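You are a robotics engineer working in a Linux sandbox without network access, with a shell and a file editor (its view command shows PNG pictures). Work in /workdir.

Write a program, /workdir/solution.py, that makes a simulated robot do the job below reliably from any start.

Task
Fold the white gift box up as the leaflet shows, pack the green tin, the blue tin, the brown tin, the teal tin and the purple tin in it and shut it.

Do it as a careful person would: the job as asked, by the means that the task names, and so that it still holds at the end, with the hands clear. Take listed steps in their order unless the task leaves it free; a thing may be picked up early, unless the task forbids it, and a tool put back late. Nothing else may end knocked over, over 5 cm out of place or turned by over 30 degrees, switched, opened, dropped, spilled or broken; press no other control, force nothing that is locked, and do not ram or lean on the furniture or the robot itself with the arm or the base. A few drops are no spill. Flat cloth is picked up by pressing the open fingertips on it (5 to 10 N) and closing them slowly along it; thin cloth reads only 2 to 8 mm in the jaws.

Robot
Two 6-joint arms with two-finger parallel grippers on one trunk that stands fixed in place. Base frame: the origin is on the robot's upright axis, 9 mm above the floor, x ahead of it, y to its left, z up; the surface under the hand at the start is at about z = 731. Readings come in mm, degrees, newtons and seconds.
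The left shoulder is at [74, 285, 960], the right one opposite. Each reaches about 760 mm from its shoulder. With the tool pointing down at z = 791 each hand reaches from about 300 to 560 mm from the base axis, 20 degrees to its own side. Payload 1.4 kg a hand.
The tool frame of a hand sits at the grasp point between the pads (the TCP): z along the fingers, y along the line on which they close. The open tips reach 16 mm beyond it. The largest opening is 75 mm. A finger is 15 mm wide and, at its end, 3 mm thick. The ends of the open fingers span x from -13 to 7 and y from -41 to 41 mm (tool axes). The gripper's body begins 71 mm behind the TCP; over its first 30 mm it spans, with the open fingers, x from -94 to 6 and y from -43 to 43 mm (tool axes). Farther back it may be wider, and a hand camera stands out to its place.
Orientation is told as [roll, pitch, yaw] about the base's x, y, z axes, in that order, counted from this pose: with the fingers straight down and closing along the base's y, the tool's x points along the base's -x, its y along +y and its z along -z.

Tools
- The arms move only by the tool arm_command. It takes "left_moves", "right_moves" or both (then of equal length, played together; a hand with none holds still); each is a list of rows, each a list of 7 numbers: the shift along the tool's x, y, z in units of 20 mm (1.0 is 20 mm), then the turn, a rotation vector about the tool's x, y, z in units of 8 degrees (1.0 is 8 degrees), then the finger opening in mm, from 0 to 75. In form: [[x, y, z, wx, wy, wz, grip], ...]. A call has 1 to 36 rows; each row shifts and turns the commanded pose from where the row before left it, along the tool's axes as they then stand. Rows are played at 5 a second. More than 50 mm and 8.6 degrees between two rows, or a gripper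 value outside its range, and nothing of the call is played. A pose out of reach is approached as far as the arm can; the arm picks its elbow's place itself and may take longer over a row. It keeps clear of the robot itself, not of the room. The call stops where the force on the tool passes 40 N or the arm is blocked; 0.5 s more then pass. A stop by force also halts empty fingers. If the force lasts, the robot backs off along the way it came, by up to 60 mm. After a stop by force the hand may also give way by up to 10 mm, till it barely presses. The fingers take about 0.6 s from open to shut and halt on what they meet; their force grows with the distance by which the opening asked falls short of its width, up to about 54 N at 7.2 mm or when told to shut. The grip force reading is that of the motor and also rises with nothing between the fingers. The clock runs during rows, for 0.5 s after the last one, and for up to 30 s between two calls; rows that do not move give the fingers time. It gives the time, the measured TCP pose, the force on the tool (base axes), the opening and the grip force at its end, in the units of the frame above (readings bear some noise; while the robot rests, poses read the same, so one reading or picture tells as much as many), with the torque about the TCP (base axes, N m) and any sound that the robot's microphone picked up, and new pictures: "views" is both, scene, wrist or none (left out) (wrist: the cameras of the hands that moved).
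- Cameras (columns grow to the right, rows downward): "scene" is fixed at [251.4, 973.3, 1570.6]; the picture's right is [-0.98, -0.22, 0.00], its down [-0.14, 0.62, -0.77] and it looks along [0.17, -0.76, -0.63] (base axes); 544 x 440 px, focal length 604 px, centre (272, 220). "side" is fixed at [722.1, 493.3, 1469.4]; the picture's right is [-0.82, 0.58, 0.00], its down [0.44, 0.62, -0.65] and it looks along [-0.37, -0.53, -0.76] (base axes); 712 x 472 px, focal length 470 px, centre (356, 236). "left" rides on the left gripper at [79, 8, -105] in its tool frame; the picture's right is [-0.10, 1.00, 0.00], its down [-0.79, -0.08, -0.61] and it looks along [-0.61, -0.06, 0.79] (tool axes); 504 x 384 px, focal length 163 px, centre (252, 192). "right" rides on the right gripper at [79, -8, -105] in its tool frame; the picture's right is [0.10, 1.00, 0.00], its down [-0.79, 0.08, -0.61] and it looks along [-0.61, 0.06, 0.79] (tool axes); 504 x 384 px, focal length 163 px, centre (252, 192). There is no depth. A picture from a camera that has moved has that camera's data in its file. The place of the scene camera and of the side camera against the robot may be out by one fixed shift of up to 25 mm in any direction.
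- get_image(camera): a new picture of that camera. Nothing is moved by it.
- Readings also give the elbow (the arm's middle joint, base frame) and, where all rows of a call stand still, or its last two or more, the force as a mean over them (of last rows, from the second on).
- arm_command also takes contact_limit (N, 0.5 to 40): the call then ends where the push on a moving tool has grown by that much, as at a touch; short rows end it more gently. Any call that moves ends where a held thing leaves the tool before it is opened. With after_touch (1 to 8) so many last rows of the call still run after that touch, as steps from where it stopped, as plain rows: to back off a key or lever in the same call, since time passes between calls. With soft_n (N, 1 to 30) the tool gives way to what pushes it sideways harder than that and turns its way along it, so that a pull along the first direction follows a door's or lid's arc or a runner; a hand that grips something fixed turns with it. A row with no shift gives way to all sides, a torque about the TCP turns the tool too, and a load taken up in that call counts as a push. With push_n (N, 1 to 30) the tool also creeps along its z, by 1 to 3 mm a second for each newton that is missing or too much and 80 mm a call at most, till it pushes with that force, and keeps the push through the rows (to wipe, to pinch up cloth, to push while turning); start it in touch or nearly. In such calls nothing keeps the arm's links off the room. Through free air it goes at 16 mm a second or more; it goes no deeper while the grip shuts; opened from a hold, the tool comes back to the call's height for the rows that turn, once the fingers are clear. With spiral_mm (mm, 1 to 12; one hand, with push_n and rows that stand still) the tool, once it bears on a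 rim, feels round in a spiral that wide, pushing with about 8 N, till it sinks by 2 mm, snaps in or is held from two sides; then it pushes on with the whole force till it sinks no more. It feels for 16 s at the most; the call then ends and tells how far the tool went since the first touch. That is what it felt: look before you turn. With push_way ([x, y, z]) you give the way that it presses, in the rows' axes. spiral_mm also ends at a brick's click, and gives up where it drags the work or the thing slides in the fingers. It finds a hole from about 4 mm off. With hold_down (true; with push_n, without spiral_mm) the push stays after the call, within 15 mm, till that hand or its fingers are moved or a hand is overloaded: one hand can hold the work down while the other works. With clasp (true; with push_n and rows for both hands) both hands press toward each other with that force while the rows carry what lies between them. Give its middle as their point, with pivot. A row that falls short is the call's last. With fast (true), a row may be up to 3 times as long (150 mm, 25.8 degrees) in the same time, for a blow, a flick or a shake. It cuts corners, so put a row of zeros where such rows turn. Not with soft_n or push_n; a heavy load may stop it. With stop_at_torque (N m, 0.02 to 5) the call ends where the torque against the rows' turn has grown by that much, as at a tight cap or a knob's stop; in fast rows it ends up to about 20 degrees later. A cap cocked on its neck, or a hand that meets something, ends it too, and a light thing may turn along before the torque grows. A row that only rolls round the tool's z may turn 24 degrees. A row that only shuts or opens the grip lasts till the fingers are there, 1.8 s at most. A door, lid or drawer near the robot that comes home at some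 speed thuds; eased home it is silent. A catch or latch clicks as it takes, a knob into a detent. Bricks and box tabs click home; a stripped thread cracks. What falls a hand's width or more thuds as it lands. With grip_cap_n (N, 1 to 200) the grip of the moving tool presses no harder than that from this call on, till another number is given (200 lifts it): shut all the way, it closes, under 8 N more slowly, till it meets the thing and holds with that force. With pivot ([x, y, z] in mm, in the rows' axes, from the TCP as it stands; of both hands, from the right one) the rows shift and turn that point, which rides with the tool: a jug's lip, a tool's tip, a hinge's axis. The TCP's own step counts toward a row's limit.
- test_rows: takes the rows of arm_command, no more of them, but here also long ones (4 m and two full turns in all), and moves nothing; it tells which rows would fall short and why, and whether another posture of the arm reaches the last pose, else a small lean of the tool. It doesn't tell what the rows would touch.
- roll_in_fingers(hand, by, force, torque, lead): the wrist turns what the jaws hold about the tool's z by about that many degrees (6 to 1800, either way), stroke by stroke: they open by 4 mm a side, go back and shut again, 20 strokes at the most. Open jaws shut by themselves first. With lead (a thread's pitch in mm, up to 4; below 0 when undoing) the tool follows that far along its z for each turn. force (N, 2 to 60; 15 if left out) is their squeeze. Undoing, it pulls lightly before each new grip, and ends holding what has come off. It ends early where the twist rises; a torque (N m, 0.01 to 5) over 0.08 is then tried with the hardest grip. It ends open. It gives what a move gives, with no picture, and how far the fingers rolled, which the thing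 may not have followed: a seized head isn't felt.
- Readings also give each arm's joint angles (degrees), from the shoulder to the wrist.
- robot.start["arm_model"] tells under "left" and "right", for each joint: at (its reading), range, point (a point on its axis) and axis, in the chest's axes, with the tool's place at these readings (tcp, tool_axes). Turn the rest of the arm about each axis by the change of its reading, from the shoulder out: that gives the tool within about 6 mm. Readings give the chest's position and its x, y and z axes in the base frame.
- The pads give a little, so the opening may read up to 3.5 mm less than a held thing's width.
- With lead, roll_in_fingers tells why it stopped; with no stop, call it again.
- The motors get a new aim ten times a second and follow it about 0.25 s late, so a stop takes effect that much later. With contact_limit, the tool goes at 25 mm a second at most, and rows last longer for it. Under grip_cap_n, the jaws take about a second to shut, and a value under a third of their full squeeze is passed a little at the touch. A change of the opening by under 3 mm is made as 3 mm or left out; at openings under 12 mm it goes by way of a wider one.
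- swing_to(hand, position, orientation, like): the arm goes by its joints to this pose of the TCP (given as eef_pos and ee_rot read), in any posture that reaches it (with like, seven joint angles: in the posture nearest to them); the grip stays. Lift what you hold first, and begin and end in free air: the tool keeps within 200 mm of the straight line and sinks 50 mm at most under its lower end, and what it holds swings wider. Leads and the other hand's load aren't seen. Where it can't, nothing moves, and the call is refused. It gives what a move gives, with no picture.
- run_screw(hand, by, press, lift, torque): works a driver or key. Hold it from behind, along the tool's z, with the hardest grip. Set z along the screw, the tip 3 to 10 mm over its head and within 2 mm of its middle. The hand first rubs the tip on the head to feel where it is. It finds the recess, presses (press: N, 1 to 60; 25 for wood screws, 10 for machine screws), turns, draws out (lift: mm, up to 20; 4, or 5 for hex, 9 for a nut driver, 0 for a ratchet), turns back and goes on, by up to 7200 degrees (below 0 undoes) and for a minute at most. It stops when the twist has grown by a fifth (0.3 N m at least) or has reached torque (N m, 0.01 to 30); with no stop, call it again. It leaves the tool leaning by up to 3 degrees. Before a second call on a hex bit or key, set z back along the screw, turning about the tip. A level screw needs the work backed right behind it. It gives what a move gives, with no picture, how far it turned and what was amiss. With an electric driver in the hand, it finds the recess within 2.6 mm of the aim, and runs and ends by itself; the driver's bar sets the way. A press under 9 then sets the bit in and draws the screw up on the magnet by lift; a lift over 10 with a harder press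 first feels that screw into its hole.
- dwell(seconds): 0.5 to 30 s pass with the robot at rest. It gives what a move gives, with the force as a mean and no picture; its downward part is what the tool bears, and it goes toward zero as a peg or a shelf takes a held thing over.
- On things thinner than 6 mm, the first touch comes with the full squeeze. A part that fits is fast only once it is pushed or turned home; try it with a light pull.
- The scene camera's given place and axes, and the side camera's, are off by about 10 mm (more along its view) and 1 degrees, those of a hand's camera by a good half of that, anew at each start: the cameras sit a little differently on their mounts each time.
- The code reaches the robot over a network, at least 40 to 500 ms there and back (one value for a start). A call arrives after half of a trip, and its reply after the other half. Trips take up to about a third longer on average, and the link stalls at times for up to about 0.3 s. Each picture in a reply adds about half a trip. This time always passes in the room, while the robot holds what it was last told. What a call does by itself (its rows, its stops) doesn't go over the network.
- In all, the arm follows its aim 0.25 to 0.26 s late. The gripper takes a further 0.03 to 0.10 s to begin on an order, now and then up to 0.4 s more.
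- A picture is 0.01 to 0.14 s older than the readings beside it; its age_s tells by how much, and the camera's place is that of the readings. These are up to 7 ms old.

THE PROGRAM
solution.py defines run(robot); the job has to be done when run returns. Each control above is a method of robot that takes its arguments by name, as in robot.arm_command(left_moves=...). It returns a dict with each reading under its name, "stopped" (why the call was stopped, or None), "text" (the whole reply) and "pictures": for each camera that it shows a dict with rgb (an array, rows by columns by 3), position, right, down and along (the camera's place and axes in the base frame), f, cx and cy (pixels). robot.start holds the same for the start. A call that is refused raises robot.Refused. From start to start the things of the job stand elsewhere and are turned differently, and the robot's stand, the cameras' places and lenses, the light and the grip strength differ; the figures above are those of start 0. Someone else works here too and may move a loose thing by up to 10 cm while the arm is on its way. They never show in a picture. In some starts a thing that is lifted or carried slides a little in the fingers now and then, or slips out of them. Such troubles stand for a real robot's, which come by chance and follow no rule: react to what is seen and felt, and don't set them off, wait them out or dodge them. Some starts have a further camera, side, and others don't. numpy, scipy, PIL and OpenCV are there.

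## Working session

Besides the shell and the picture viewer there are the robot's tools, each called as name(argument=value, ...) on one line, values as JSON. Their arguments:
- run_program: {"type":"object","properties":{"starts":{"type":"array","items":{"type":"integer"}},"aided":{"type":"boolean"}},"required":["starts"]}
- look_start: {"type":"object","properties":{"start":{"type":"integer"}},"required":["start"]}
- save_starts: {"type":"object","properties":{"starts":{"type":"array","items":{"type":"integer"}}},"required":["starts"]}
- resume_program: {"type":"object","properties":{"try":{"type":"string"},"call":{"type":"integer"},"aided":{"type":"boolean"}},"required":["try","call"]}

Start 0 reads:
time_s: 0.0
left_eef_pos: [272.7, 22.5, 943.5]
left_ee_rot: [0.0, -0.3, -0.3]
left_contact_force: [-0.4, 0.1, 0.0]
left_wrist_torque: [0.02, 0.0, 0.02]
left_finger_gap: 75.0
left_grip_force: 0.0
left_joint angles: [47.4, 23.6, 0.0, 84.2, 71.9, 90.2, 47.1]
left_elbow: [145.1, 207.0, 1202.0]
right_eef_pos: [295.5, -260.5, 967.2]
right_ee_rot: [0.2, 0.2, -0.1]
right_contact_force: [-0.1, 0.0, -0.6]
right_wrist_torque: [0.02, 0.01, 0.03]
right_finger_gap: 75.0
right_grip_force: 0.0
right_joint angles: [8.0, 2.5, 0.0, 105.0, 72.7, 89.8, 8.0]
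right_elbow: [90.9, -296.0, 1224.0]
chest position: [-0.0, -0.2, 960.0]
chest axes: [[1.0, -0.0005, 0.0], [0.0005, 1.0, 0.0], [0.0, 0.0, 1.0]]
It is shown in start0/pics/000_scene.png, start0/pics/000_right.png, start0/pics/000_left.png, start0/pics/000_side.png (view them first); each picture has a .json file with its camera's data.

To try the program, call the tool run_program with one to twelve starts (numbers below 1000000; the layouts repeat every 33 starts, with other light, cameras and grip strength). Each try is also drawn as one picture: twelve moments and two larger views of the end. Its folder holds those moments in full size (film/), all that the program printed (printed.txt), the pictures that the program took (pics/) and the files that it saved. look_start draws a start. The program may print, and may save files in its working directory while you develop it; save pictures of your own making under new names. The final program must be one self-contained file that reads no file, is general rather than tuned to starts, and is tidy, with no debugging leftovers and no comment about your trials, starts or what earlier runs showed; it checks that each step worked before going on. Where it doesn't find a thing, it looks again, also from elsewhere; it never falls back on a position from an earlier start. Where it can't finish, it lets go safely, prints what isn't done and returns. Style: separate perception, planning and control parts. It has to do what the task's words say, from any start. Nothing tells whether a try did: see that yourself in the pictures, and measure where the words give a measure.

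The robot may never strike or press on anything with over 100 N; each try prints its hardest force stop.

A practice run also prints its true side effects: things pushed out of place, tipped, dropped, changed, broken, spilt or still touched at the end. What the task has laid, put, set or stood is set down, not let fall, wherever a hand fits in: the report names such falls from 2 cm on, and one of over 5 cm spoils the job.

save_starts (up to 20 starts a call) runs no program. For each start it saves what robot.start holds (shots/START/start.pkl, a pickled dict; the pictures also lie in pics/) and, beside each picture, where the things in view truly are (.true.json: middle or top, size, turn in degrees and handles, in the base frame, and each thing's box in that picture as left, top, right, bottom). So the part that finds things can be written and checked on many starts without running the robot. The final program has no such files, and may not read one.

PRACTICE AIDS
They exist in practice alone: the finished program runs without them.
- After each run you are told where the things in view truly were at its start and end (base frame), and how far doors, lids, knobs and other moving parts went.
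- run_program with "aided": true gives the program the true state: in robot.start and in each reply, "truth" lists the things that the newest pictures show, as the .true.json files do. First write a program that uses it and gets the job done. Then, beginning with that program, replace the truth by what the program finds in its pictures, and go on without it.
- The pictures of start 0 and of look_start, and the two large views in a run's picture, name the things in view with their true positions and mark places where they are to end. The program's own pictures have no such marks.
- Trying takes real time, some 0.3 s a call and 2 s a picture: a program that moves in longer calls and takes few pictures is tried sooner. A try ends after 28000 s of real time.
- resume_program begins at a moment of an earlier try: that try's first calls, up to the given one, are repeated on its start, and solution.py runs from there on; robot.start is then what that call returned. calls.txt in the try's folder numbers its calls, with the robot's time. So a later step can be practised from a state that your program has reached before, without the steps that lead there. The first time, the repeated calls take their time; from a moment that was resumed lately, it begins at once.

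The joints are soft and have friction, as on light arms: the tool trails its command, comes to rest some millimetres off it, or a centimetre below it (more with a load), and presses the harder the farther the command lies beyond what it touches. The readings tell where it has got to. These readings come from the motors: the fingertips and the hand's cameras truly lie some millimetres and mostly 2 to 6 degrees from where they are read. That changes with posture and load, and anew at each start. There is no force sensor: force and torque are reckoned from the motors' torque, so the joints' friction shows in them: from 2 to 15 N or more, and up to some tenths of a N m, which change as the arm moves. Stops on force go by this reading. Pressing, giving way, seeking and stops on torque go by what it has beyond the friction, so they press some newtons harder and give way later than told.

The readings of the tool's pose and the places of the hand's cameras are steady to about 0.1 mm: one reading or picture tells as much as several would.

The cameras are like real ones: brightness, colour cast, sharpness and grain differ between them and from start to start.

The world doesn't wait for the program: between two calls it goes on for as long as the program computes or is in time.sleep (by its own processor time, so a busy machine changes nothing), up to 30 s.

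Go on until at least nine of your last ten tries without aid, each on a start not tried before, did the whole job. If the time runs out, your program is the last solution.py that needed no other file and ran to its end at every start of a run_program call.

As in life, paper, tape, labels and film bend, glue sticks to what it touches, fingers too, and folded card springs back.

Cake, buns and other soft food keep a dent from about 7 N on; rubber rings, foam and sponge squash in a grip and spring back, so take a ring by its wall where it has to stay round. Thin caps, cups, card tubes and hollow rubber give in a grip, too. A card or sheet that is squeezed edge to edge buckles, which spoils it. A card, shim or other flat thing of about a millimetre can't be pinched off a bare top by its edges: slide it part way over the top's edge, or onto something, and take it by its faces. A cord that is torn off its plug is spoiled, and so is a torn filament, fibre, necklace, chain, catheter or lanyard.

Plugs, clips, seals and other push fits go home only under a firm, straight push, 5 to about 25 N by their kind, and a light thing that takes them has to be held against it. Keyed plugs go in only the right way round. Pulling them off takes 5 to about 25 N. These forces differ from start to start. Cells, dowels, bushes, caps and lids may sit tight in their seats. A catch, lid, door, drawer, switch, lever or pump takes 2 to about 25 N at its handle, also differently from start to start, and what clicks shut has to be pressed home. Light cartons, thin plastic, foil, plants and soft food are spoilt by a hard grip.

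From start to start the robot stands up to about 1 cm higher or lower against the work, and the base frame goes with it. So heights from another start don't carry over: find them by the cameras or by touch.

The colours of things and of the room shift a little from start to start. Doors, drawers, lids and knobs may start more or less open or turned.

```bash
cd /workdir; ls -laR . | head -60; cat start0/pics/*.json; nproc; free -g; python3 -V
```

```text
.:
total 16
drwxr-xr-x  4 agent agent 4096 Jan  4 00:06 .
drwxr-xr-x 22 root  root  4096 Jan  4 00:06 ..
drwxr-xr-x  2 agent agent 4096 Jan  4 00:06 pics
drwxr-xr-x  3 agent agent 4096 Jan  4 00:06 start0

./pics:
total 8
drwxr-xr-x 2 agent agent 4096 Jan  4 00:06 .
drwxr-xr-x 4 agent agent 4096 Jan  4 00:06 ..

./start0:
total 12
drwxr-xr-x 3 agent agent 4096 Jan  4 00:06 .
drwxr-xr-x 4 agent agent 4096 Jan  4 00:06 ..
drwxr-xr-x 2 agent agent 4096 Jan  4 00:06 pics

./start0/pics:
total 1560
drwxr-xr-x 2 agent agent   4096 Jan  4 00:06 .
drwxr-xr-x 3 agent agent   4096 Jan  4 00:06 ..
-rw-r--r-- 1 agent agent    196 Jan  1  1970 000_left.json
-rw-r--r-- 1 agent agent 326983 Jan  1  1970 000_left.png
-rw-r--r-- 1 agent agent    196 Jan  1  1970 000_right.json
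-rw-r--r-- 1 agent agent 279253 Jan  1  1970 000_right.png
-rw-r--r-- 1 agent agent    197 Jan  1  1970 000_scene.json
-rw-r--r-- 1 agent agent 375590 Jan  1  1970 000_scene.png
-rw-r--r-- 1 agent agent    196 Jan  1  1970 000_side.json
-rw-r--r-- 1 agent agent 581635 Jan  1  1970 000_side.png
{"position": [193.5, 30.5, 1047.7], "right": [0.1014, 0.9949, 0.0004], "down": [0.7834, -0.0801, 0.6164], "along": [0.6133, -0.0622, -0.7874], "f": 162.8, "cx": 252.0, "cy": 192.0, "age_s": 0.094}{"position": [216.4, -268.5, 1071.5], "right": [-0.0973, 0.9952, 0.0036], "down": [0.7895, 0.0749, 0.6091], "along": [0.606, 0.0621, -0.7931], "f": 162.8, "cx": 252.0, "cy": 192.0, "age_s": 0.104}{"position": [251.4, 973.3, 1570.6], "right": [-0.9756, -0.2198, 0.0], "down": [-0.1389, 0.6167, -0.7748], "along": [0.1703, -0.7559, -0.6322], "f": 604.4, "cx": 272.0, "cy": 220.0, "age_s": 0.108}{"position": [722.1, 493.3, 1469.4], "right": [-0.8152, 0.5792, 0.0], "down": [0.4418, 0.6217, -0.6468], "along": [-0.3746, -0.5272, -0.7627], "f": 470.2, "cx": 356.0, "cy": 236.0, "age_s": 0.111}2
               total        used        free      shared  buff/cache   available
Mem:               3           0           3           0           0           3
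Swap:              0           0           0
Python 3.13.15
```

View /workdir/start0/pics/000_scene.png

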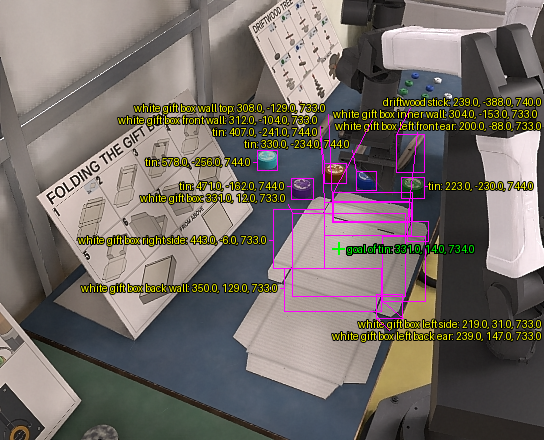

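View /workdir/start0/pics/000_side.png

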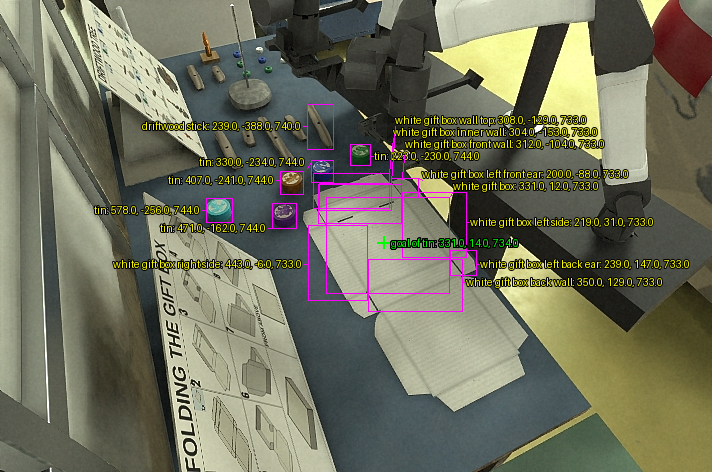

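View /workdir/start0/pics/000_left.png

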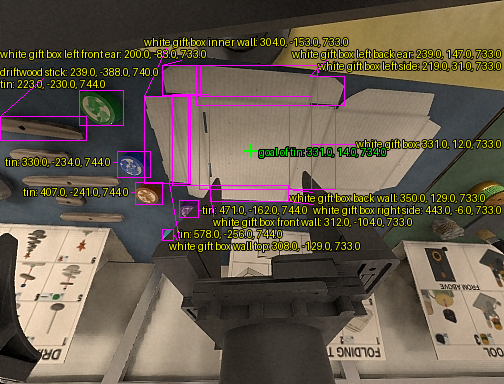

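View /workdir/start0/pics/000_right.png

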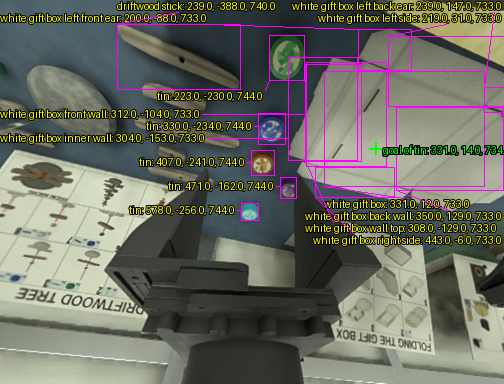

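save_starts(starts=[0,1,2,3,4,5,6,7,8,9,10,11])

```text
shots/0: start.pkl, pics/000_scene.true.json, pics/000_right.true.json, pics/000_left.true.json, pics/000_side.true.json
shots/1: start.pkl, pics/000_scene.true.json, pics/000_right.true.json, pics/000_left.true.json, pics/000_side.true.json
shots/2: start.pkl, pics/000_scene.true.json, pics/000_right.true.json, pics/000_left.true.json, pics/000_side.true.json
shots/3: start.pkl, pics/000_scene.true.json, pics/000_right.true.json, pics/000_left.true.json, pics/000_side.true.json
shots/4: start.pkl, pics/000_scene.true.json, pics/000_right.true.json, pics/000_left.true.json, pics/000_side.true.json
shots/5: start.pkl, pics/000_scene.true.json, pics/000_right.true.json, pics/000_left.true.json, pics/000_side.true.json
shots/6: start.pkl, pics/000_scene.true.json, pics/000_right.true.json, pics/000_left.true.json, pics/000_side.true.json
shots/7: start.pkl, pics/000_scene.true.json, pics/000_right.true.json, pics/000_left.true.json, pics/000_side.true.json
shots/8: start.pkl, pics/000_scene.true.json, pics/000_right.true.json, pics/000_left.true.json, pics/000_side.true.json
shots/9: start.pkl, pics/000_scene.true.json, pics/000_right.true.json, pics/000_left.true.json, pics/000_side.true.json
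shots/10: start.pkl, pics/000_scene.true.json, pics/000_right.true.json, pics/000_left.true.json, pics/000_side.true.json
shots/11: start.pkl, pics/000_scene.true.json, pics/000_right.true.json, pics/000_left.true.json, pics/000_side.true.json
```

```bash
cd /workdir; ls -R shots | head -40; cat shots/0/pics/*scene*.true.json
```

```text
shots:
0
1
10
11
2
3
4
5
6
7
8
9

shots/0:
pics
start.pkl

shots/0/pics:
000_left.json
000_left.png
000_left.true.json
000_right.json
000_right.png
000_right.true.json
000_scene.json
000_scene.png
000_scene.true.json
000_side.json
000_side.png
000_side.true.json

shots/1:
pics
start.pkl

shots/1/pics:
000_left.json
000_left.png
000_left.true.json
{"time_s": 0.0, "things": [{"name": "white gift box", "centre": [331.0, 12.0, 733.0], "size": [183.0, 193.0, 3.0], "yaw": -9.0, "tilt": 0, "foot_top_z": [731.0, 734.0], "box": [292, 213, 405, 296]}, {"name": "tin", "centre": [223.0, -230.0, 744.0], "size": [50.0, 50.0, 26.0], "yaw": 140.0, "tilt": 0, "foot_top_z": [731.0, 757.0], "box": [401, 177, 424, 198]}, {"name": "white gift box inside", "top": [331.0, 14.0, 734.0], "size": [156.0, 156.0], "yaw": -9.0}, {"name": "tin", "centre": [330.0, -234.0, 744.0], "size": [50.0, 50.0, 26.0], "yaw": 79.0, "tilt": 0, "foot_top_z": [731.0, 757.0], "box": [356, 171, 376, 190]}, {"name": "tin", "centre": [407.0, -241.0, 744.0], "size": [50.0, 50.0, 26.0], "yaw": -115.0, "tilt": 0, "foot_top_z": [731.0, 757.0], "box": [324, 163, 346, 183]}, {"name": "tin", "centre": [578.0, -256.0, 744.0], "size": [50.0, 50.0, 26.0], "yaw": -116.0, "tilt": 0, "foot_top_z": [731.0, 757.0], "box": [257, 150, 277, 170]}, {"name": "tin", "centre": [471.0, -162.0, 744.0], "size": [50.0, 50.0, 26.0], "yaw": -157.0, "tilt": 0, "foot_top_z": [731.0, 757.0], "box": [291, 178, 313,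 199]}, {"name": "white gift box left side", "centre": [219.0, 31.0, 733.0], "moves": "turns", "axis": [0.16, 0.99, 0.0], "pivot": [241.0, 27.0, 733.0], "now": 0.0, "shut_open": [90.0, 0.0], "box": [382, 236, 425, 301]}, {"name": "white gift box left back ear", "centre": [239.0, 147.0, 733.0], "handles": [[250.0, 163.0, 733.0]], "moves": "turns", "axis": [0.99, -0.16, 0.0], "pivot": [234.0, 123.0, 733.0], "now": 0.0, "shut_open": [90.0, 0.0], "box": [376, 294, 402, 318]}, {"name": "white gift box back wall", "centre": [350.0, 129.0, 733.0], "moves": "turns", "axis": [0.99, -0.16, 0.0], "pivot": [347.0, 108.0, 733.0], "now": -0.0, "shut_open": [90.0, 0.0], "box": [284, 268, 381, 311]}, {"name": "white gift box left front ear", "centre": [200.0, -88.0, 733.0], "handles": [[205.0, -110.0, 733.0]], "moves": "turns", "axis": [-0.99, 0.16, 0.0], "pivot": [204.0, -61.0, 733.0], "now": 0.0, "shut_open": [90.0, 0.0], "box": [407, 221, 428, 241]}, {"name": "white gift box front wall", "centre": [312.0, -104.0, 733.0], "moves": "turns", "axis": [-0.99, 0.16, 0.0], "pivot": [315.0, -83.0, 733.0], "now": -0.0, "shut_open": [90.0, 0.0], "box": [324, 202, 411, 235]}, {"name": "white gift box inner wall", "centre": [304.0, -153.0, 733.0], "handles": [[302.0, -166.0, 733.0]], "moves": "turns", "axis": [-0.99, 0.16, 0.0], "pivot": [307.0, -132.0, 733.0], "now": 0.0, "shut_open": [90.0, 0.0], "box": [333, 192, 412, 221]}, {"name": "white gift box wall top", "centre": [308.0, -129.0, 733.0], "moves": "turns", "axis": [-0.99, 0.16, 0.0], "pivot": [308.0, -125.0, 733.0], "now": 0.0, "shut_open": [90.0, 0.0], "box": [332, 201, 409, 222]}, {"name": "driftwood stick", "centre": [239.0, -388.0, 740.0], "size": [185.0, 26.0, 17.0], "yaw": -104.0, "tilt": 0, "foot_top_z": [731.0, 748.0], "box": [396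, 134, 424, 172]}, {"name": "white gift box right side", "centre": [443.0, -6.0, 733.0], "moves": "turns", "axis": [-0.16, -0.99, 0.0], "pivot": [421.0, -2.0, 733.0], "now": 0.0, "shut_open": [90.0, 0.0], "box": [273, 209, 324, 268]}]}
```

```bash
cd /workdir; cat > /tmp/a.py <<'E'
import json,glob,pickle
for s in range(12):
    th={}
    for f in glob.glob(f'shots/{s}/pics/*.true.json'):
        for t in json.load(open(f))['things']:
            t=dict(t); t.pop('box',None)
            th[(t['name'],tuple(t.get('centre',t.get('top'))))]=t
    print('---',s)
    for k in sorted(th):
        if s<3 or k[0] in('white gift box','tin','white gift box inside'): print(th[k])
d=pickle.load(open('shots/0/start.pkl','rb'))
for k,v in d.items():
    if k!='pictures': print(k,v)
E
python3 /tmp/a.py
```

```text
--- 0
{'name': 'driftwood stick', 'centre': [239.0, -388.0, 740.0], 'size': [185.0, 26.0, 17.0], 'yaw': -104.0, 'tilt': 0, 'foot_top_z': [731.0, 748.0]}
{'name': 'tin', 'centre': [223.0, -230.0, 744.0], 'size': [50.0, 50.0, 26.0], 'yaw': 140.0, 'tilt': 0, 'foot_top_z': [731.0, 757.0]}
{'name': 'tin', 'centre': [330.0, -234.0, 744.0], 'size': [50.0, 50.0, 26.0], 'yaw': 79.0, 'tilt': 0, 'foot_top_z': [731.0, 757.0]}
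{'name': 'tin', 'centre': [407.0, -241.0, 744.0], 'size': [50.0, 50.0, 26.0], 'yaw': -115.0, 'tilt': 0, 'foot_top_z': [731.0, 757.0]}
{'name': 'tin', 'centre': [471.0, -162.0, 744.0], 'size': [50.0, 50.0, 26.0], 'yaw': -157.0, 'tilt': 0, 'foot_top_z': [731.0, 757.0]}
{'name': 'tin', 'centre': [578.0, -256.0, 744.0], 'size': [50.0, 50.0, 26.0], 'yaw': -116.0, 'tilt': 0, 'foot_top_z': [731.0, 757.0]}
{'name': 'white gift box', 'centre': [331.0, 12.0, 733.0], 'size': [183.0, 193.0, 3.0], 'yaw': -9.0, 'tilt': 0, 'foot_top_z': [731.0, 734.0]}
{'name': 'white gift box back wall', 'centre': [350.0, 129.0, 733.0], 'moves': 'turns', 'axis': [0.99, -0.16, 0.0], 'pivot': [347.0, 108.0, 733.0], 'now': -0.0, 'shut_open': [90.0, 0.0]}
{'name': 'white gift box front wall', 'centre': [312.0, -104.0, 733.0], 'moves': 'turns', 'axis': [-0.99, 0.16, 0.0], 'pivot': [315.0, -83.0, 733.0], 'now': -0.0, 'shut_open': [90.0, 0.0]}
{'name': 'white gift box inner wall', 'centre': [304.0, -153.0, 733.0], 'handles': [[302.0, -166.0, 733.0]], 'moves': 'turns', 'axis': [-0.99, 0.16, 0.0], 'pivot': [307.0, -132.0, 733.0], 'now': 0.0, 'shut_open': [90.0, 0.0]}
{'name': 'white gift box inside', 'top': [331.0, 14.0, 734.0], 'size': [156.0, 156.0], 'yaw': -9.0}
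{'name': 'white gift box left back ear', 'centre': [239.0, 147.0, 733.0], 'handles': [[250.0, 163.0, 733.0]], 'moves': 'turns', 'axis': [0.99, -0.16, 0.0], 'pivot': [234.0, 123.0, 733.0], 'now': 0.0, 'shut_open': [90.0, 0.0]}
{'name': 'white gift box left front ear', 'centre': [200.0, -88.0, 733.0], 'handles': [[205.0, -110.0, 733.0]], 'moves': 'turns', 'axis': [-0.99, 0.16, 0.0], 'pivot': [204.0, -61.0, 733.0], 'now': 0.0, 'shut_open': [90.0, 0.0]}
{'name': 'white gift box left side', 'centre': [219.0, 31.0, 733.0], 'moves': 'turns', 'axis': [0.16, 0.99, 0.0], 'pivot': [241.0, 27.0, 733.0], 'now': 0.0, 'shut_open': [90.0, 0.0]}
{'name': 'white gift box right side', 'centre': [443.0, -6.0, 733.0], 'moves': 'turns', 'axis': [-0.16, -0.99, 0.0], 'pivot': [421.0, -2.0, 733.0], 'now': 0.0, 'shut_open': [90.0, 0.0]}
{'name': 'white gift box wall top', 'centre': [308.0, -129.0, 733.0], 'moves': 'turns', 'axis': [-0.99, 0.16, 0.0], 'pivot': [308.0, -125.0, 733.0], 'now': 0.0, 'shut_open': [90.0, 0.0]}
--- 1
{'name': 'tin', 'centre': [253.0, -122.0, 744.0], 'size': [50.0, 50.0, 26.0], 'yaw': -104.0, 'tilt': 0, 'foot_top_z': [731.0, 757.0]}
{'name': 'tin', 'centre': [361.0, -276.0, 744.0], 'size': [50.0, 50.0, 26.0], 'yaw': -158.0, 'tilt': 0, 'foot_top_z': [731.0, 757.0]}
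{'name': 'tin', 'centre': [434.0, -183.0, 744.0], 'size': [50.0, 50.0, 26.0], 'yaw': 6.0, 'tilt': 0, 'foot_top_z': [731.0, 757.0]}
{'name': 'tin', 'centre': [504.0, -196.0, 744.0], 'size': [50.0, 50.0, 26.0], 'yaw': -7.0, 'tilt': 0, 'foot_top_z': [731.0, 757.0]}
{'name': 'tin', 'centre': [656.0, -226.0, 744.0], 'size': [50.0, 50.0, 26.0], 'yaw': -135.0, 'tilt': 0, 'foot_top_z': [731.0, 757.0]}
{'name': 'white gift box', 'centre': [359.0, 98.0, 733.0], 'size': [183.0, 193.0, 3.0], 'yaw': -25.0, 'tilt': 0, 'foot_top_z': [731.0, 734.0]}
{'name': 'white gift box back wall', 'centre': [410.0, 205.0, 733.0], 'moves': 'turns', 'axis': [0.9, -0.43, 0.0], 'pivot': [401.0, 186.0, 733.0], 'now': 0.0, 'shut_open': [90.0, 0.0]}
{'name': 'white gift box front wall', 'centre': [309.0, -8.0, 733.0], 'moves': 'turns', 'axis': [-0.9, 0.43, 0.0], 'pivot': [318.0, 11.0, 733.0], 'now': -0.0, 'shut_open': [90.0, 0.0]}
{'name': 'white gift box inner wall', 'centre': [287.0, -53.0, 733.0], 'handles': [[282.0, -65.0, 733.0]], 'moves': 'turns', 'axis': [-0.9, 0.43, 0.0], 'pivot': [296.0, -34.0, 733.0], 'now': 0.0, 'shut_open': [90.0, 0.0]}
{'name': 'white gift box inside', 'top': [360.0, 100.0, 734.0], 'size': [156.0, 156.0], 'yaw': -25.0}
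{'name': 'white gift box left back ear', 'centre': [308.0, 253.0, 733.0], 'handles': [[323.0, 266.0, 733.0]], 'moves': 'turns', 'axis': [0.9, -0.43, 0.0], 'pivot': [297.0, 231.0, 733.0], 'now': 0.0, 'shut_open': [90.0, 0.0]}
{'name': 'white gift box left front ear', 'centre': [206.0, 38.0, 733.0], 'handles': [[205.0, 16.0, 733.0]], 'moves': 'turns', 'axis': [-0.9, 0.43, 0.0], 'pivot': [217.0, 63.0, 733.0], 'now': -0.0, 'shut_open': [90.0, 0.0]}
{'name': 'white gift box left side', 'centre': [257.0, 147.0, 733.0], 'moves': 'turns', 'axis': [0.43, 0.9, 0.0], 'pivot': [277.0, 138.0, 733.0], 'now': 0.0, 'shut_open': [90.0, 0.0]}
{'name': 'white gift box right front ear', 'centre': [410.0, -59.0, 733.0], 'handles': [[397.0, -76.0, 733.0]], 'moves': 'turns', 'axis': [-0.9, 0.43, 0.0], 'pivot': [422.0, -35.0, 733.0], 'now': 0.0, 'shut_open': [90.0, 0.0]}
{'name': 'white gift box right side', 'centre': [462.0, 50.0, 733.0], 'moves': 'turns', 'axis': [-0.43, -0.9, 0.0], 'pivot': [442.0, 59.0, 733.0], 'now': 0.0, 'shut_open': [90.0, 0.0]}
{'name': 'white gift box wall top', 'centre': [298.0, -31.0, 733.0], 'moves': 'turns', 'axis': [-0.9, 0.43, 0.0], 'pivot': [299.0, -28.0, 733.0], 'now': 0.0, 'shut_open': [90.0, 0.0]}
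--- 2
{'name': 'driftwood stick', 'centre': [287.0, -383.0, 751.0], 'size': [185.0, 26.0, 17.0], 'yaw': -93.0, 'tilt': 0, 'foot_top_z': [743.0, 760.0]}
{'name': 'driftwood stick', 'centre': [407.0, -373.0, 751.0], 'size': [210.0, 28.0, 17.0], 'yaw': -88.0, 'tilt': 0, 'foot_top_z': [743.0, 760.0]}
{'name': 'tin', 'centre': [262.0, -205.0, 756.0], 'size': [50.0, 50.0, 26.0], 'yaw': -22.0, 'tilt': 0, 'foot_top_z': [743.0, 769.0]}
{'name': 'tin', 'centre': [436.0, -219.0, 756.0], 'size': [50.0, 50.0, 26.0], 'yaw': 89.0, 'tilt': 0, 'foot_top_z': [743.0, 769.0]}
{'name': 'tin', 'centre': [545.0, -143.0, 756.0], 'size': [50.0, 50.0, 26.0], 'yaw': -175.0, 'tilt': 0, 'foot_top_z': [743.0, 769.0]}
{'name': 'tin', 'centre': [559.0, -45.0, 756.0], 'size': [50.0, 50.0, 26.0], 'yaw': 105.0, 'tilt': 0, 'foot_top_z': [743.0, 769.0]}
{'name': 'tin', 'centre': [643.0, -70.0, 756.0], 'size': [50.0, 50.0, 26.0], 'yaw': 123.0, 'tilt': 0, 'foot_top_z': [743.0, 769.0]}
{'name': 'white gift box', 'centre': [355.0, 39.0, 744.0], 'size': [183.0, 193.0, 3.0], 'yaw': -1.0, 'tilt': 0, 'foot_top_z': [743.0, 746.0]}
{'name': 'white gift box front wall', 'centre': [353.0, -79.0, 744.0], 'moves': 'turns', 'axis': [-1.0, 0.02, 0.0], 'pivot': [354.0, -57.0, 744.0], 'now': -0.0, 'shut_open': [90.0, 0.0]}
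{'name': 'white gift box inner wall', 'centre': [353.0, -128.0, 744.0], 'handles': [[352.0, -141.0, 744.0]], 'moves': 'turns', 'axis': [-1.0, 0.02, 0.0], 'pivot': [353.0, -107.0, 744.0], 'now': 0.0, 'shut_open': [90.0, 0.0]}
{'name': 'white gift box inside', 'top': [355.0, 41.0, 746.0], 'size': [156.0, 156.0], 'yaw': -1.0}
{'name': 'white gift box left back ear', 'centre': [244.0, 159.0, 744.0], 'handles': [[253.0, 177.0, 744.0]], 'moves': 'turns', 'axis': [1.0, -0.02, 0.0], 'pivot': [243.0, 134.0, 744.0], 'now': 0.0, 'shut_open': [90.0, 0.0]}
{'name': 'white gift box left front ear', 'centre': [240.0, -79.0, 744.0], 'handles': [[249.0, -100.0, 744.0]], 'moves': 'turns', 'axis': [-1.0, 0.02, 0.0], 'pivot': [240.0, -52.0, 744.0], 'now': -0.0, 'shut_open': [90.0, 0.0]}
{'name': 'white gift box left side', 'centre': [242.0, 41.0, 744.0], 'moves': 'turns', 'axis': [0.02, 1.0, 0.0], 'pivot': [264.0, 41.0, 744.0], 'now': 0.0, 'shut_open': [90.0, 0.0]}
{'name': 'white gift box right front ear', 'centre': [466.0, -83.0, 744.0], 'handles': [[462.0, -103.0, 744.0]], 'moves': 'turns', 'axis': [-1.0, 0.02, 0.0], 'pivot': [467.0, -56.0, 744.0], 'now': -0.0, 'shut_open': [90.0, 0.0]}
{'name': 'white gift box wall top', 'centre': [353.0, -104.0, 744.0], 'moves': 'turns', 'axis': [-1.0, 0.02, 0.0], 'pivot': [353.0, -100.0, 744.0], 'now': 0.0, 'shut_open': [90.0, 0.0]}
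--- 3
{'name': 'tin', 'centre': [412.0, -196.0, 758.0], 'size': [50.0, 50.0, 26.0], 'yaw': 58.0, 'tilt': 0, 'foot_top_z': [745.0, 771.0]}
{'name': 'tin', 'centre': [441.0, -297.0, 758.0], 'size': [50.0, 50.0, 26.0], 'yaw': 128.0, 'tilt': 0, 'foot_top_z': [745.0, 771.0]}
{'name': 'tin', 'centre': [475.0, -26.0, 758.0], 'size': [50.0, 50.0, 26.0], 'yaw': -108.0, 'tilt': 0, 'foot_top_z': [745.0, 771.0]}
{'name': 'tin', 'centre': [626.0, -59.0, 758.0], 'size': [50.0, 50.0, 26.0], 'yaw': 35.0, 'tilt': 0, 'foot_top_z': [745.0, 771.0]}
{'name': 'tin', 'centre': [657.0, 33.0, 758.0], 'size': [50.0, 50.0, 26.0], 'yaw': 108.0, 'tilt': 0, 'foot_top_z': [745.0, 771.0]}
{'name': 'white gift box', 'centre': [254.0, 113.0, 747.0], 'size': [183.0, 193.0, 3.0], 'yaw': 38.0, 'tilt': 0, 'foot_top_z': [745.0, 748.0]}
{'name': 'white gift box inside', 'top': [253.0, 115.0, 748.0], 'size': [156.0, 156.0], 'yaw': 38.0}
--- 4
{'name': 'tin', 'centre': [236.0, -230.0, 762.0], 'size': [50.0, 50.0, 26.0], 'yaw': -25.0, 'tilt': 0, 'foot_top_z': [749.0, 775.0]}
{'name': 'tin', 'centre': [363.0, -233.0, 762.0], 'size': [50.0, 50.0, 26.0], 'yaw': 151.0, 'tilt': 0, 'foot_top_z': [749.0, 775.0]}
{'name': 'tin', 'centre': [501.0, -232.0, 762.0], 'size': [50.0, 50.0, 26.0], 'yaw': -25.0, 'tilt': 0, 'foot_top_z': [749.0, 775.0]}
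{'name': 'tin', 'centre': [592.0, -115.0, 762.0], 'size': [50.0, 50.0, 26.0], 'yaw': -100.0, 'tilt': 0, 'foot_top_z': [749.0, 775.0]}
{'name': 'tin', 'centre': [664.0, -98.0, 762.0], 'size': [50.0, 50.0, 26.0], 'yaw': -91.0, 'tilt': 0, 'foot_top_z': [749.0, 775.0]}
{'name': 'white gift box', 'centre': [376.0, 1.0, 750.0], 'size': [183.0, 193.0, 3.0], 'yaw': 25.0, 'tilt': 0, 'foot_top_z': [749.0, 752.0]}
{'name': 'white gift box inside', 'top': [375.0, 3.0, 752.0], 'size': [156.0, 156.0], 'yaw': 25.0}
--- 5
{'name': 'tin', 'centre': [264.0, -175.0, 750.0], 'size': [50.0, 50.0, 26.0], 'yaw': 125.0, 'tilt': 0, 'foot_top_z': [737.0, 763.0]}
{'name': 'tin', 'centre': [385.0, -234.0, 750.0], 'size': [50.0, 50.0, 26.0], 'yaw': 14.0, 'tilt': 0, 'foot_top_z': [737.0, 763.0]}
{'name': 'tin', 'centre': [490.0, -208.0, 750.0], 'size': [50.0, 50.0, 26.0], 'yaw': -169.0, 'tilt': 0, 'foot_top_z': [737.0, 763.0]}
{'name': 'tin', 'centre': [610.0, -216.0, 750.0], 'size': [50.0, 50.0, 26.0], 'yaw': -102.0, 'tilt': 0, 'foot_top_z': [737.0, 763.0]}
{'name': 'tin', 'centre': [685.0, -129.0, 750.0], 'size': [50.0, 50.0, 26.0], 'yaw': 140.0, 'tilt': 0, 'foot_top_z': [737.0, 763.0]}
{'name': 'white gift box', 'centre': [378.0, 47.0, 739.0], 'size': [183.0, 193.0, 3.0], 'yaw': -2.0, 'tilt': 0, 'foot_top_z': [737.0, 740.0]}
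{'name': 'white gift box inside', 'top': [378.0, 49.0, 740.0], 'size': [156.0, 156.0], 'yaw': -2.0}
--- 6
{'name': 'tin', 'centre': [343.0, -88.0, 756.0], 'size': [50.0, 50.0, 26.0], 'yaw': -152.0, 'tilt': 0, 'foot_top_z': [743.0, 769.0]}
{'name': 'tin', 'centre': [358.0, 40.0, 756.0], 'size': [50.0, 50.0, 26.0], 'yaw': 159.0, 'tilt': 0, 'foot_top_z': [743.0, 769.0]}
{'name': 'tin', 'centre': [484.0, 0.0, 756.0], 'size': [50.0, 50.0, 26.0], 'yaw': -173.0, 'tilt': 0, 'foot_top_z': [743.0, 769.0]}
{'name': 'tin', 'centre': [615.0, 11.0, 756.0], 'size': [50.0, 50.0, 26.0], 'yaw': -32.0, 'tilt': 0, 'foot_top_z': [743.0, 769.0]}
{'name': 'tin', 'centre': [710.0, 64.0, 756.0], 'size': [50.0, 50.0, 26.0], 'yaw': 148.0, 'tilt': 0, 'foot_top_z': [743.0, 769.0]}
{'name': 'white gift box', 'centre': [488.0, 249.0, 745.0], 'size': [183.0, 193.0, 3.0], 'yaw': 15.0, 'tilt': 0, 'foot_top_z': [743.0, 746.0]}
{'name': 'white gift box inside', 'top': [487.0, 251.0, 746.0], 'size': [156.0, 156.0], 'yaw': 15.0}
--- 7
{'name': 'tin', 'centre': [454.0, 31.0, 761.0], 'size': [50.0, 50.0, 26.0], 'yaw': -42.0, 'tilt': 0, 'foot_top_z': [748.0, 774.0]}
{'name': 'tin', 'centre': [514.0, 105.0, 761.0], 'size': [50.0, 50.0, 26.0], 'yaw': -102.0, 'tilt': 0, 'foot_top_z': [748.0, 774.0]}
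{'name': 'tin', 'centre': [548.0, 229.0, 761.0], 'size': [50.0, 50.0, 26.0], 'yaw': 88.0, 'tilt': 0, 'foot_top_z': [748.0, 774.0]}
{'name': 'tin', 'centre': [654.0, 425.0, 761.0], 'size': [50.0, 50.0, 26.0], 'yaw': 179.0, 'tilt': 0, 'foot_top_z': [748.0, 774.0]}
{'name': 'tin', 'centre': [673.0, 274.0, 761.0], 'size': [50.0, 50.0, 26.0], 'yaw': 92.0, 'tilt': 0, 'foot_top_z': [748.0, 774.0]}
{'name': 'white gift box', 'centre': [283.0, 291.0, 750.0], 'size': [183.0, 193.0, 3.0], 'yaw': 39.0, 'tilt': 0, 'foot_top_z': [748.0, 751.0]}
{'name': 'white gift box inside', 'top': [282.0, 293.0, 751.0], 'size': [156.0, 156.0], 'yaw': 39.0}
--- 8
{'name': 'tin', 'centre': [321.0, -196.0, 747.0], 'size': [50.0, 50.0, 26.0], 'yaw': 57.0, 'tilt': 0, 'foot_top_z': [734.0, 760.0]}
{'name': 'tin', 'centre': [435.0, -387.0, 747.0], 'size': [50.0, 50.0, 26.0], 'yaw': 164.0, 'tilt': 0, 'foot_top_z': [734.0, 760.0]}
{'name': 'tin', 'centre': [563.0, -368.0, 747.0], 'size': [50.0, 50.0, 26.0], 'yaw': -37.0, 'tilt': 0, 'foot_top_z': [734.0, 760.0]}
{'name': 'tin', 'centre': [713.0, -382.0, 747.0], 'size': [50.0, 50.0, 26.0], 'yaw': 149.0, 'tilt': 0, 'foot_top_z': [734.0, 760.0]}
{'name': 'tin', 'centre': [772.0, -270.0, 747.0], 'size': [50.0, 50.0, 26.0], 'yaw': 76.0, 'tilt': 0, 'foot_top_z': [734.0, 760.0]}
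{'name': 'white gift box', 'centre': [515.0, -77.0, 735.0], 'size': [183.0, 193.0, 3.0], 'yaw': -19.0, 'tilt': 0, 'foot_top_z': [734.0, 737.0]}
{'name': 'white gift box inside', 'top': [515.0, -75.0, 737.0], 'size': [156.0, 156.0], 'yaw': -19.0}
--- 9
{'name': 'tin', 'centre': [331.0, -97.0, 759.0], 'size': [50.0, 50.0, 26.0], 'yaw': -47.0, 'tilt': 0, 'foot_top_z': [746.0, 772.0]}
{'name': 'tin', 'centre': [488.0, -83.0, 759.0], 'size': [50.0, 50.0, 26.0], 'yaw': -175.0, 'tilt': 0, 'foot_top_z': [746.0, 772.0]}
{'name': 'tin', 'centre': [561.0, -165.0, 759.0], 'size': [50.0, 50.0, 26.0], 'yaw': -83.0, 'tilt': 0, 'foot_top_z': [746.0, 772.0]}
{'name': 'tin', 'centre': [692.0, -84.0, 759.0], 'size': [50.0, 50.0, 26.0], 'yaw': -128.0, 'tilt': 0, 'foot_top_z': [746.0, 772.0]}
{'name': 'tin', 'centre': [702.0, 26.0, 759.0], 'size': [50.0, 50.0, 26.0], 'yaw': 39.0, 'tilt': 0, 'foot_top_z': [746.0, 772.0]}
{'name': 'white gift box', 'centre': [447.0, 173.0, 747.0], 'size': [183.0, 193.0, 3.0], 'yaw': -11.0, 'tilt': 0, 'foot_top_z': [746.0, 749.0]}
{'name': 'white gift box inside', 'top': [447.0, 175.0, 749.0], 'size': [156.0, 156.0], 'yaw': -11.0}
--- 10
{'name': 'tin', 'centre': [315.0, -189.0, 747.0], 'size': [50.0, 50.0, 26.0], 'yaw': 72.0, 'tilt': 0, 'foot_top_z': [734.0, 760.0]}
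{'name': 'tin', 'centre': [347.0, -70.0, 747.0], 'size': [50.0, 50.0, 26.0], 'yaw': 105.0, 'tilt': 0, 'foot_top_z': [734.0, 760.0]}
{'name': 'tin', 'centre': [550.0, -112.0, 747.0], 'size': [50.0, 50.0, 26.0], 'yaw': -8.0, 'tilt': 0, 'foot_top_z': [734.0, 760.0]}
{'name': 'tin', 'centre': [627.0, -91.0, 747.0], 'size': [50.0, 50.0, 26.0], 'yaw': -99.0, 'tilt': 0, 'foot_top_z': [734.0, 760.0]}
{'name': 'tin', 'centre': [710.0, -118.0, 747.0], 'size': [50.0, 50.0, 26.0], 'yaw': 30.0, 'tilt': 0, 'foot_top_z': [734.0, 760.0]}
{'name': 'white gift box', 'centre': [461.0, 123.0, 735.0], 'size': [183.0, 193.0, 3.0], 'yaw': 27.0, 'tilt': 0, 'foot_top_z': [734.0, 737.0]}
{'name': 'white gift box inside', 'top': [460.0, 124.0, 737.0], 'size': [156.0, 156.0], 'yaw': 27.0}
--- 11
{'name': 'tin', 'centre': [305.0, -89.0, 746.0], 'size': [50.0, 50.0, 26.0], 'yaw': -174.0, 'tilt': 0, 'foot_top_z': [733.0, 759.0]}
{'name': 'tin', 'centre': [494.0, -30.0, 746.0], 'size': [50.0, 50.0, 26.0], 'yaw': 133.0, 'tilt': 0, 'foot_top_z': [733.0, 759.0]}
{'name': 'tin', 'centre': [566.0, 89.0, 746.0], 'size': [50.0, 50.0, 26.0], 'yaw': 160.0, 'tilt': 0, 'foot_top_z': [733.0, 759.0]}
{'name': 'tin', 'centre': [669.0, 128.0, 746.0], 'size': [50.0, 50.0, 26.0], 'yaw': -41.0, 'tilt': 0, 'foot_top_z': [733.0, 759.0]}
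{'name': 'tin', 'centre': [715.0, 22.0, 746.0], 'size': [50.0, 50.0, 26.0], 'yaw': -4.0, 'tilt': 0, 'foot_top_z': [733.0, 759.0]}
{'name': 'white gift box', 'centre': [278.0, 198.0, 735.0], 'size': [183.0, 193.0, 3.0], 'yaw': 47.0, 'tilt': 0, 'foot_top_z': [733.0, 736.0]}
{'name': 'white gift box inside', 'top': [277.0, 199.0, 736.0], 'size': [156.0, 156.0], 'yaw': 47.0}
stopped None
text time_s: 0.0
left_eef_pos: [272.7, 22.5, 943.5]
left_ee_rot: [0.0, -0.3, -0.3]
left_contact_force: [-0.4, 0.1, 0.0]
left_wrist_torque: [0.02, 0.0, 0.02]
left_finger_gap: 75.0
left_grip_force: 0.0
left_joint angles: [47.4, 23.6, 0.0, 84.2, 71.9, 90.2, 47.1]
left_elbow: [145.1, 207.0, 1202.0]
right_eef_pos: [295.5, -260.5, 967.2]
right_ee_rot: [0.2, 0.2, -0.1]
right_contact_force: [-0.1, 0.0, -0.6]
right_wrist_torque: [0.02, 0.01, 0.03]
right_finger_gap: 75.0
right_grip_force: 0.0
right_joint angles: [8.0, 2.5, 0.0, 105.0, 72.7, 89.8, 8.0]
right_elbow: [90.9, -296.0, 1224.0]
chest position: [-0.0, -0.2, 960.0]
chest axes: [[1.0, -0.0005, 0.0], [0.0005, 1.0, 0.0], [0.0, 0.0, 1.0]]
time_s 0.0
left_eef_pos [272.7, 22.5, 943.5]
left_ee_rot [0.0, -0.3, -0.3]
left_contact_force [-0.4, 0.1, 0.0]
left_wrist_torque [0.02, 0.0, 0.02]
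left_finger_gap 75.0
left_grip_force 0.0
left_joint angles [47.4, 23.6, 0.0, 84.2, 71.9, 90.2, 47.1]
left_elbow [145.1, 207.0, 1202.0]
right_eef_pos [295.5, -260.5, 967.2]
right_ee_rot [0.2, 0.2, -0.1]
right_contact_force [-0.1, 0.0, -0.6]
right_wrist_torque [0.02, 0.01, 0.03]
right_finger_gap 75.0
right_grip_force 0.0
right_joint angles [8.0, 2.5, 0.0, 105.0, 72.7, 89.8, 8.0]
right_elbow [90.9, -296.0, 1224.0]
chest position [-0.0, -0.2, 960.0]
chest axes [[1.0, -0.0005, 0.0], [0.0005, 1.0, 0.0], [0.0, 0.0, 1.0]]
arm_model {'left': {'at': [47.39, 23.58, 0.0, 84.25, 71.94, 90.24, 47.15], 'range': [[-148.0, 173.0], [-88.0, 118.0], [0.0, 0.0], [2.0, 175.0], [-88.0, 88.0], [2.0, 178.0], [-118.0, 118.0]], 'point': [[60.0, 300.0, -40.9], [73.5, 285.3, 0.0], [73.5, 285.3, 0.0], [145.0, 207.5, 242.0], [315.3, 22.4, 224.1], [342.3, -6.9, 150.2], [315.8, 22.1, 114.8]], 'axis': [[0.0, 0.0, -1.0], [0.736, 0.677, 0.0], [0.0, 0.0, 0.0], [0.736, 0.677, 0.0], [0.736, 0.677, 0.0], [0.677, -0.736, 0.0041], [-0.0058, 0.0002, 1.0]], 'slides': [False, False, False, False, False, False, False], 'tcp': [272.5, 22.3, -16.5], 'tool_axes': [[-1.0, 0.0043, -0.0058], [0.0043, 1.0, -0.0001], [0.0058, -0.0002, -1.0]]}, 'right': {'at': [7.98, 2.49, 0.0, 104.98, 72.73, 89.81, 8.01], 'range': [[-148.0, 173.0], [-88.0, 118.0], [0.0, 0.0], [2.0, 175.0], [-88.0, 88.0], [2.0, 178.0], [-118.0, 118.0]], 'point': [[60.0, -300.0, -40.9], [79.8, -297.2, 0.0], [79.8, -297.2, 0.0], [91.2, -295.6, 263.8], [340.4, -260.7, 247.4], [379.3, -255.2, 173.3], [340.1, -260.6, 138.1]], 'axis': [[0.0, 0.0, 1.0], [-0.1389, 0.9903, 0.0], [0.0, 0.0, 0.0], [-0.1389, 0.9903, 0.0], [-0.1389, 0.9903, 0.0], [-0.9903, -0.1389, 0.0035], [-0.0039, 0.0029, -1.0]], 'slides': [False, False, False, False, False, False, False], 'tcp': [295.5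, -260.2, 7.3], 'tool_axes': [[-1.0, 0.0005, 0.0039], [0.0005, 1.0, 0.0029], [-0.0039, 0.0029, -1.0]]}}
```

```bash
cd /workdir; mkdir -p v; cat > /tmp/b.py <<'E'
from PIL import Image
for cam in ['scene','side']:
    ims=[Image.open(f'shots/{s}/pics/000_{cam}.png') for s in range(12)]
    print([i.size for i in ims])
    W=Image.new('RGB',(4*544,3*440))
    for i,m in enumerate(ims):
        m=m.copy(); m.thumbnail((544,440)); W.paste(m,((i%4)*544,(i//4)*440))
    W.save(f'v/all_{cam}.png')
E
python3 /tmp/b.py
```

```text
[(544, 440), (544, 440), (544, 440), (544, 440), (544, 440), (544, 440), (544, 440), (544, 440), (544, 440), (544, 440), (544, 440), (544, 440)]
[(712, 472), (712, 472), (712, 472), (712, 472), (712, 472), (712, 472), (712, 472), (712, 472), (712, 472), (712, 472), (712, 472), (712, 472)]
```

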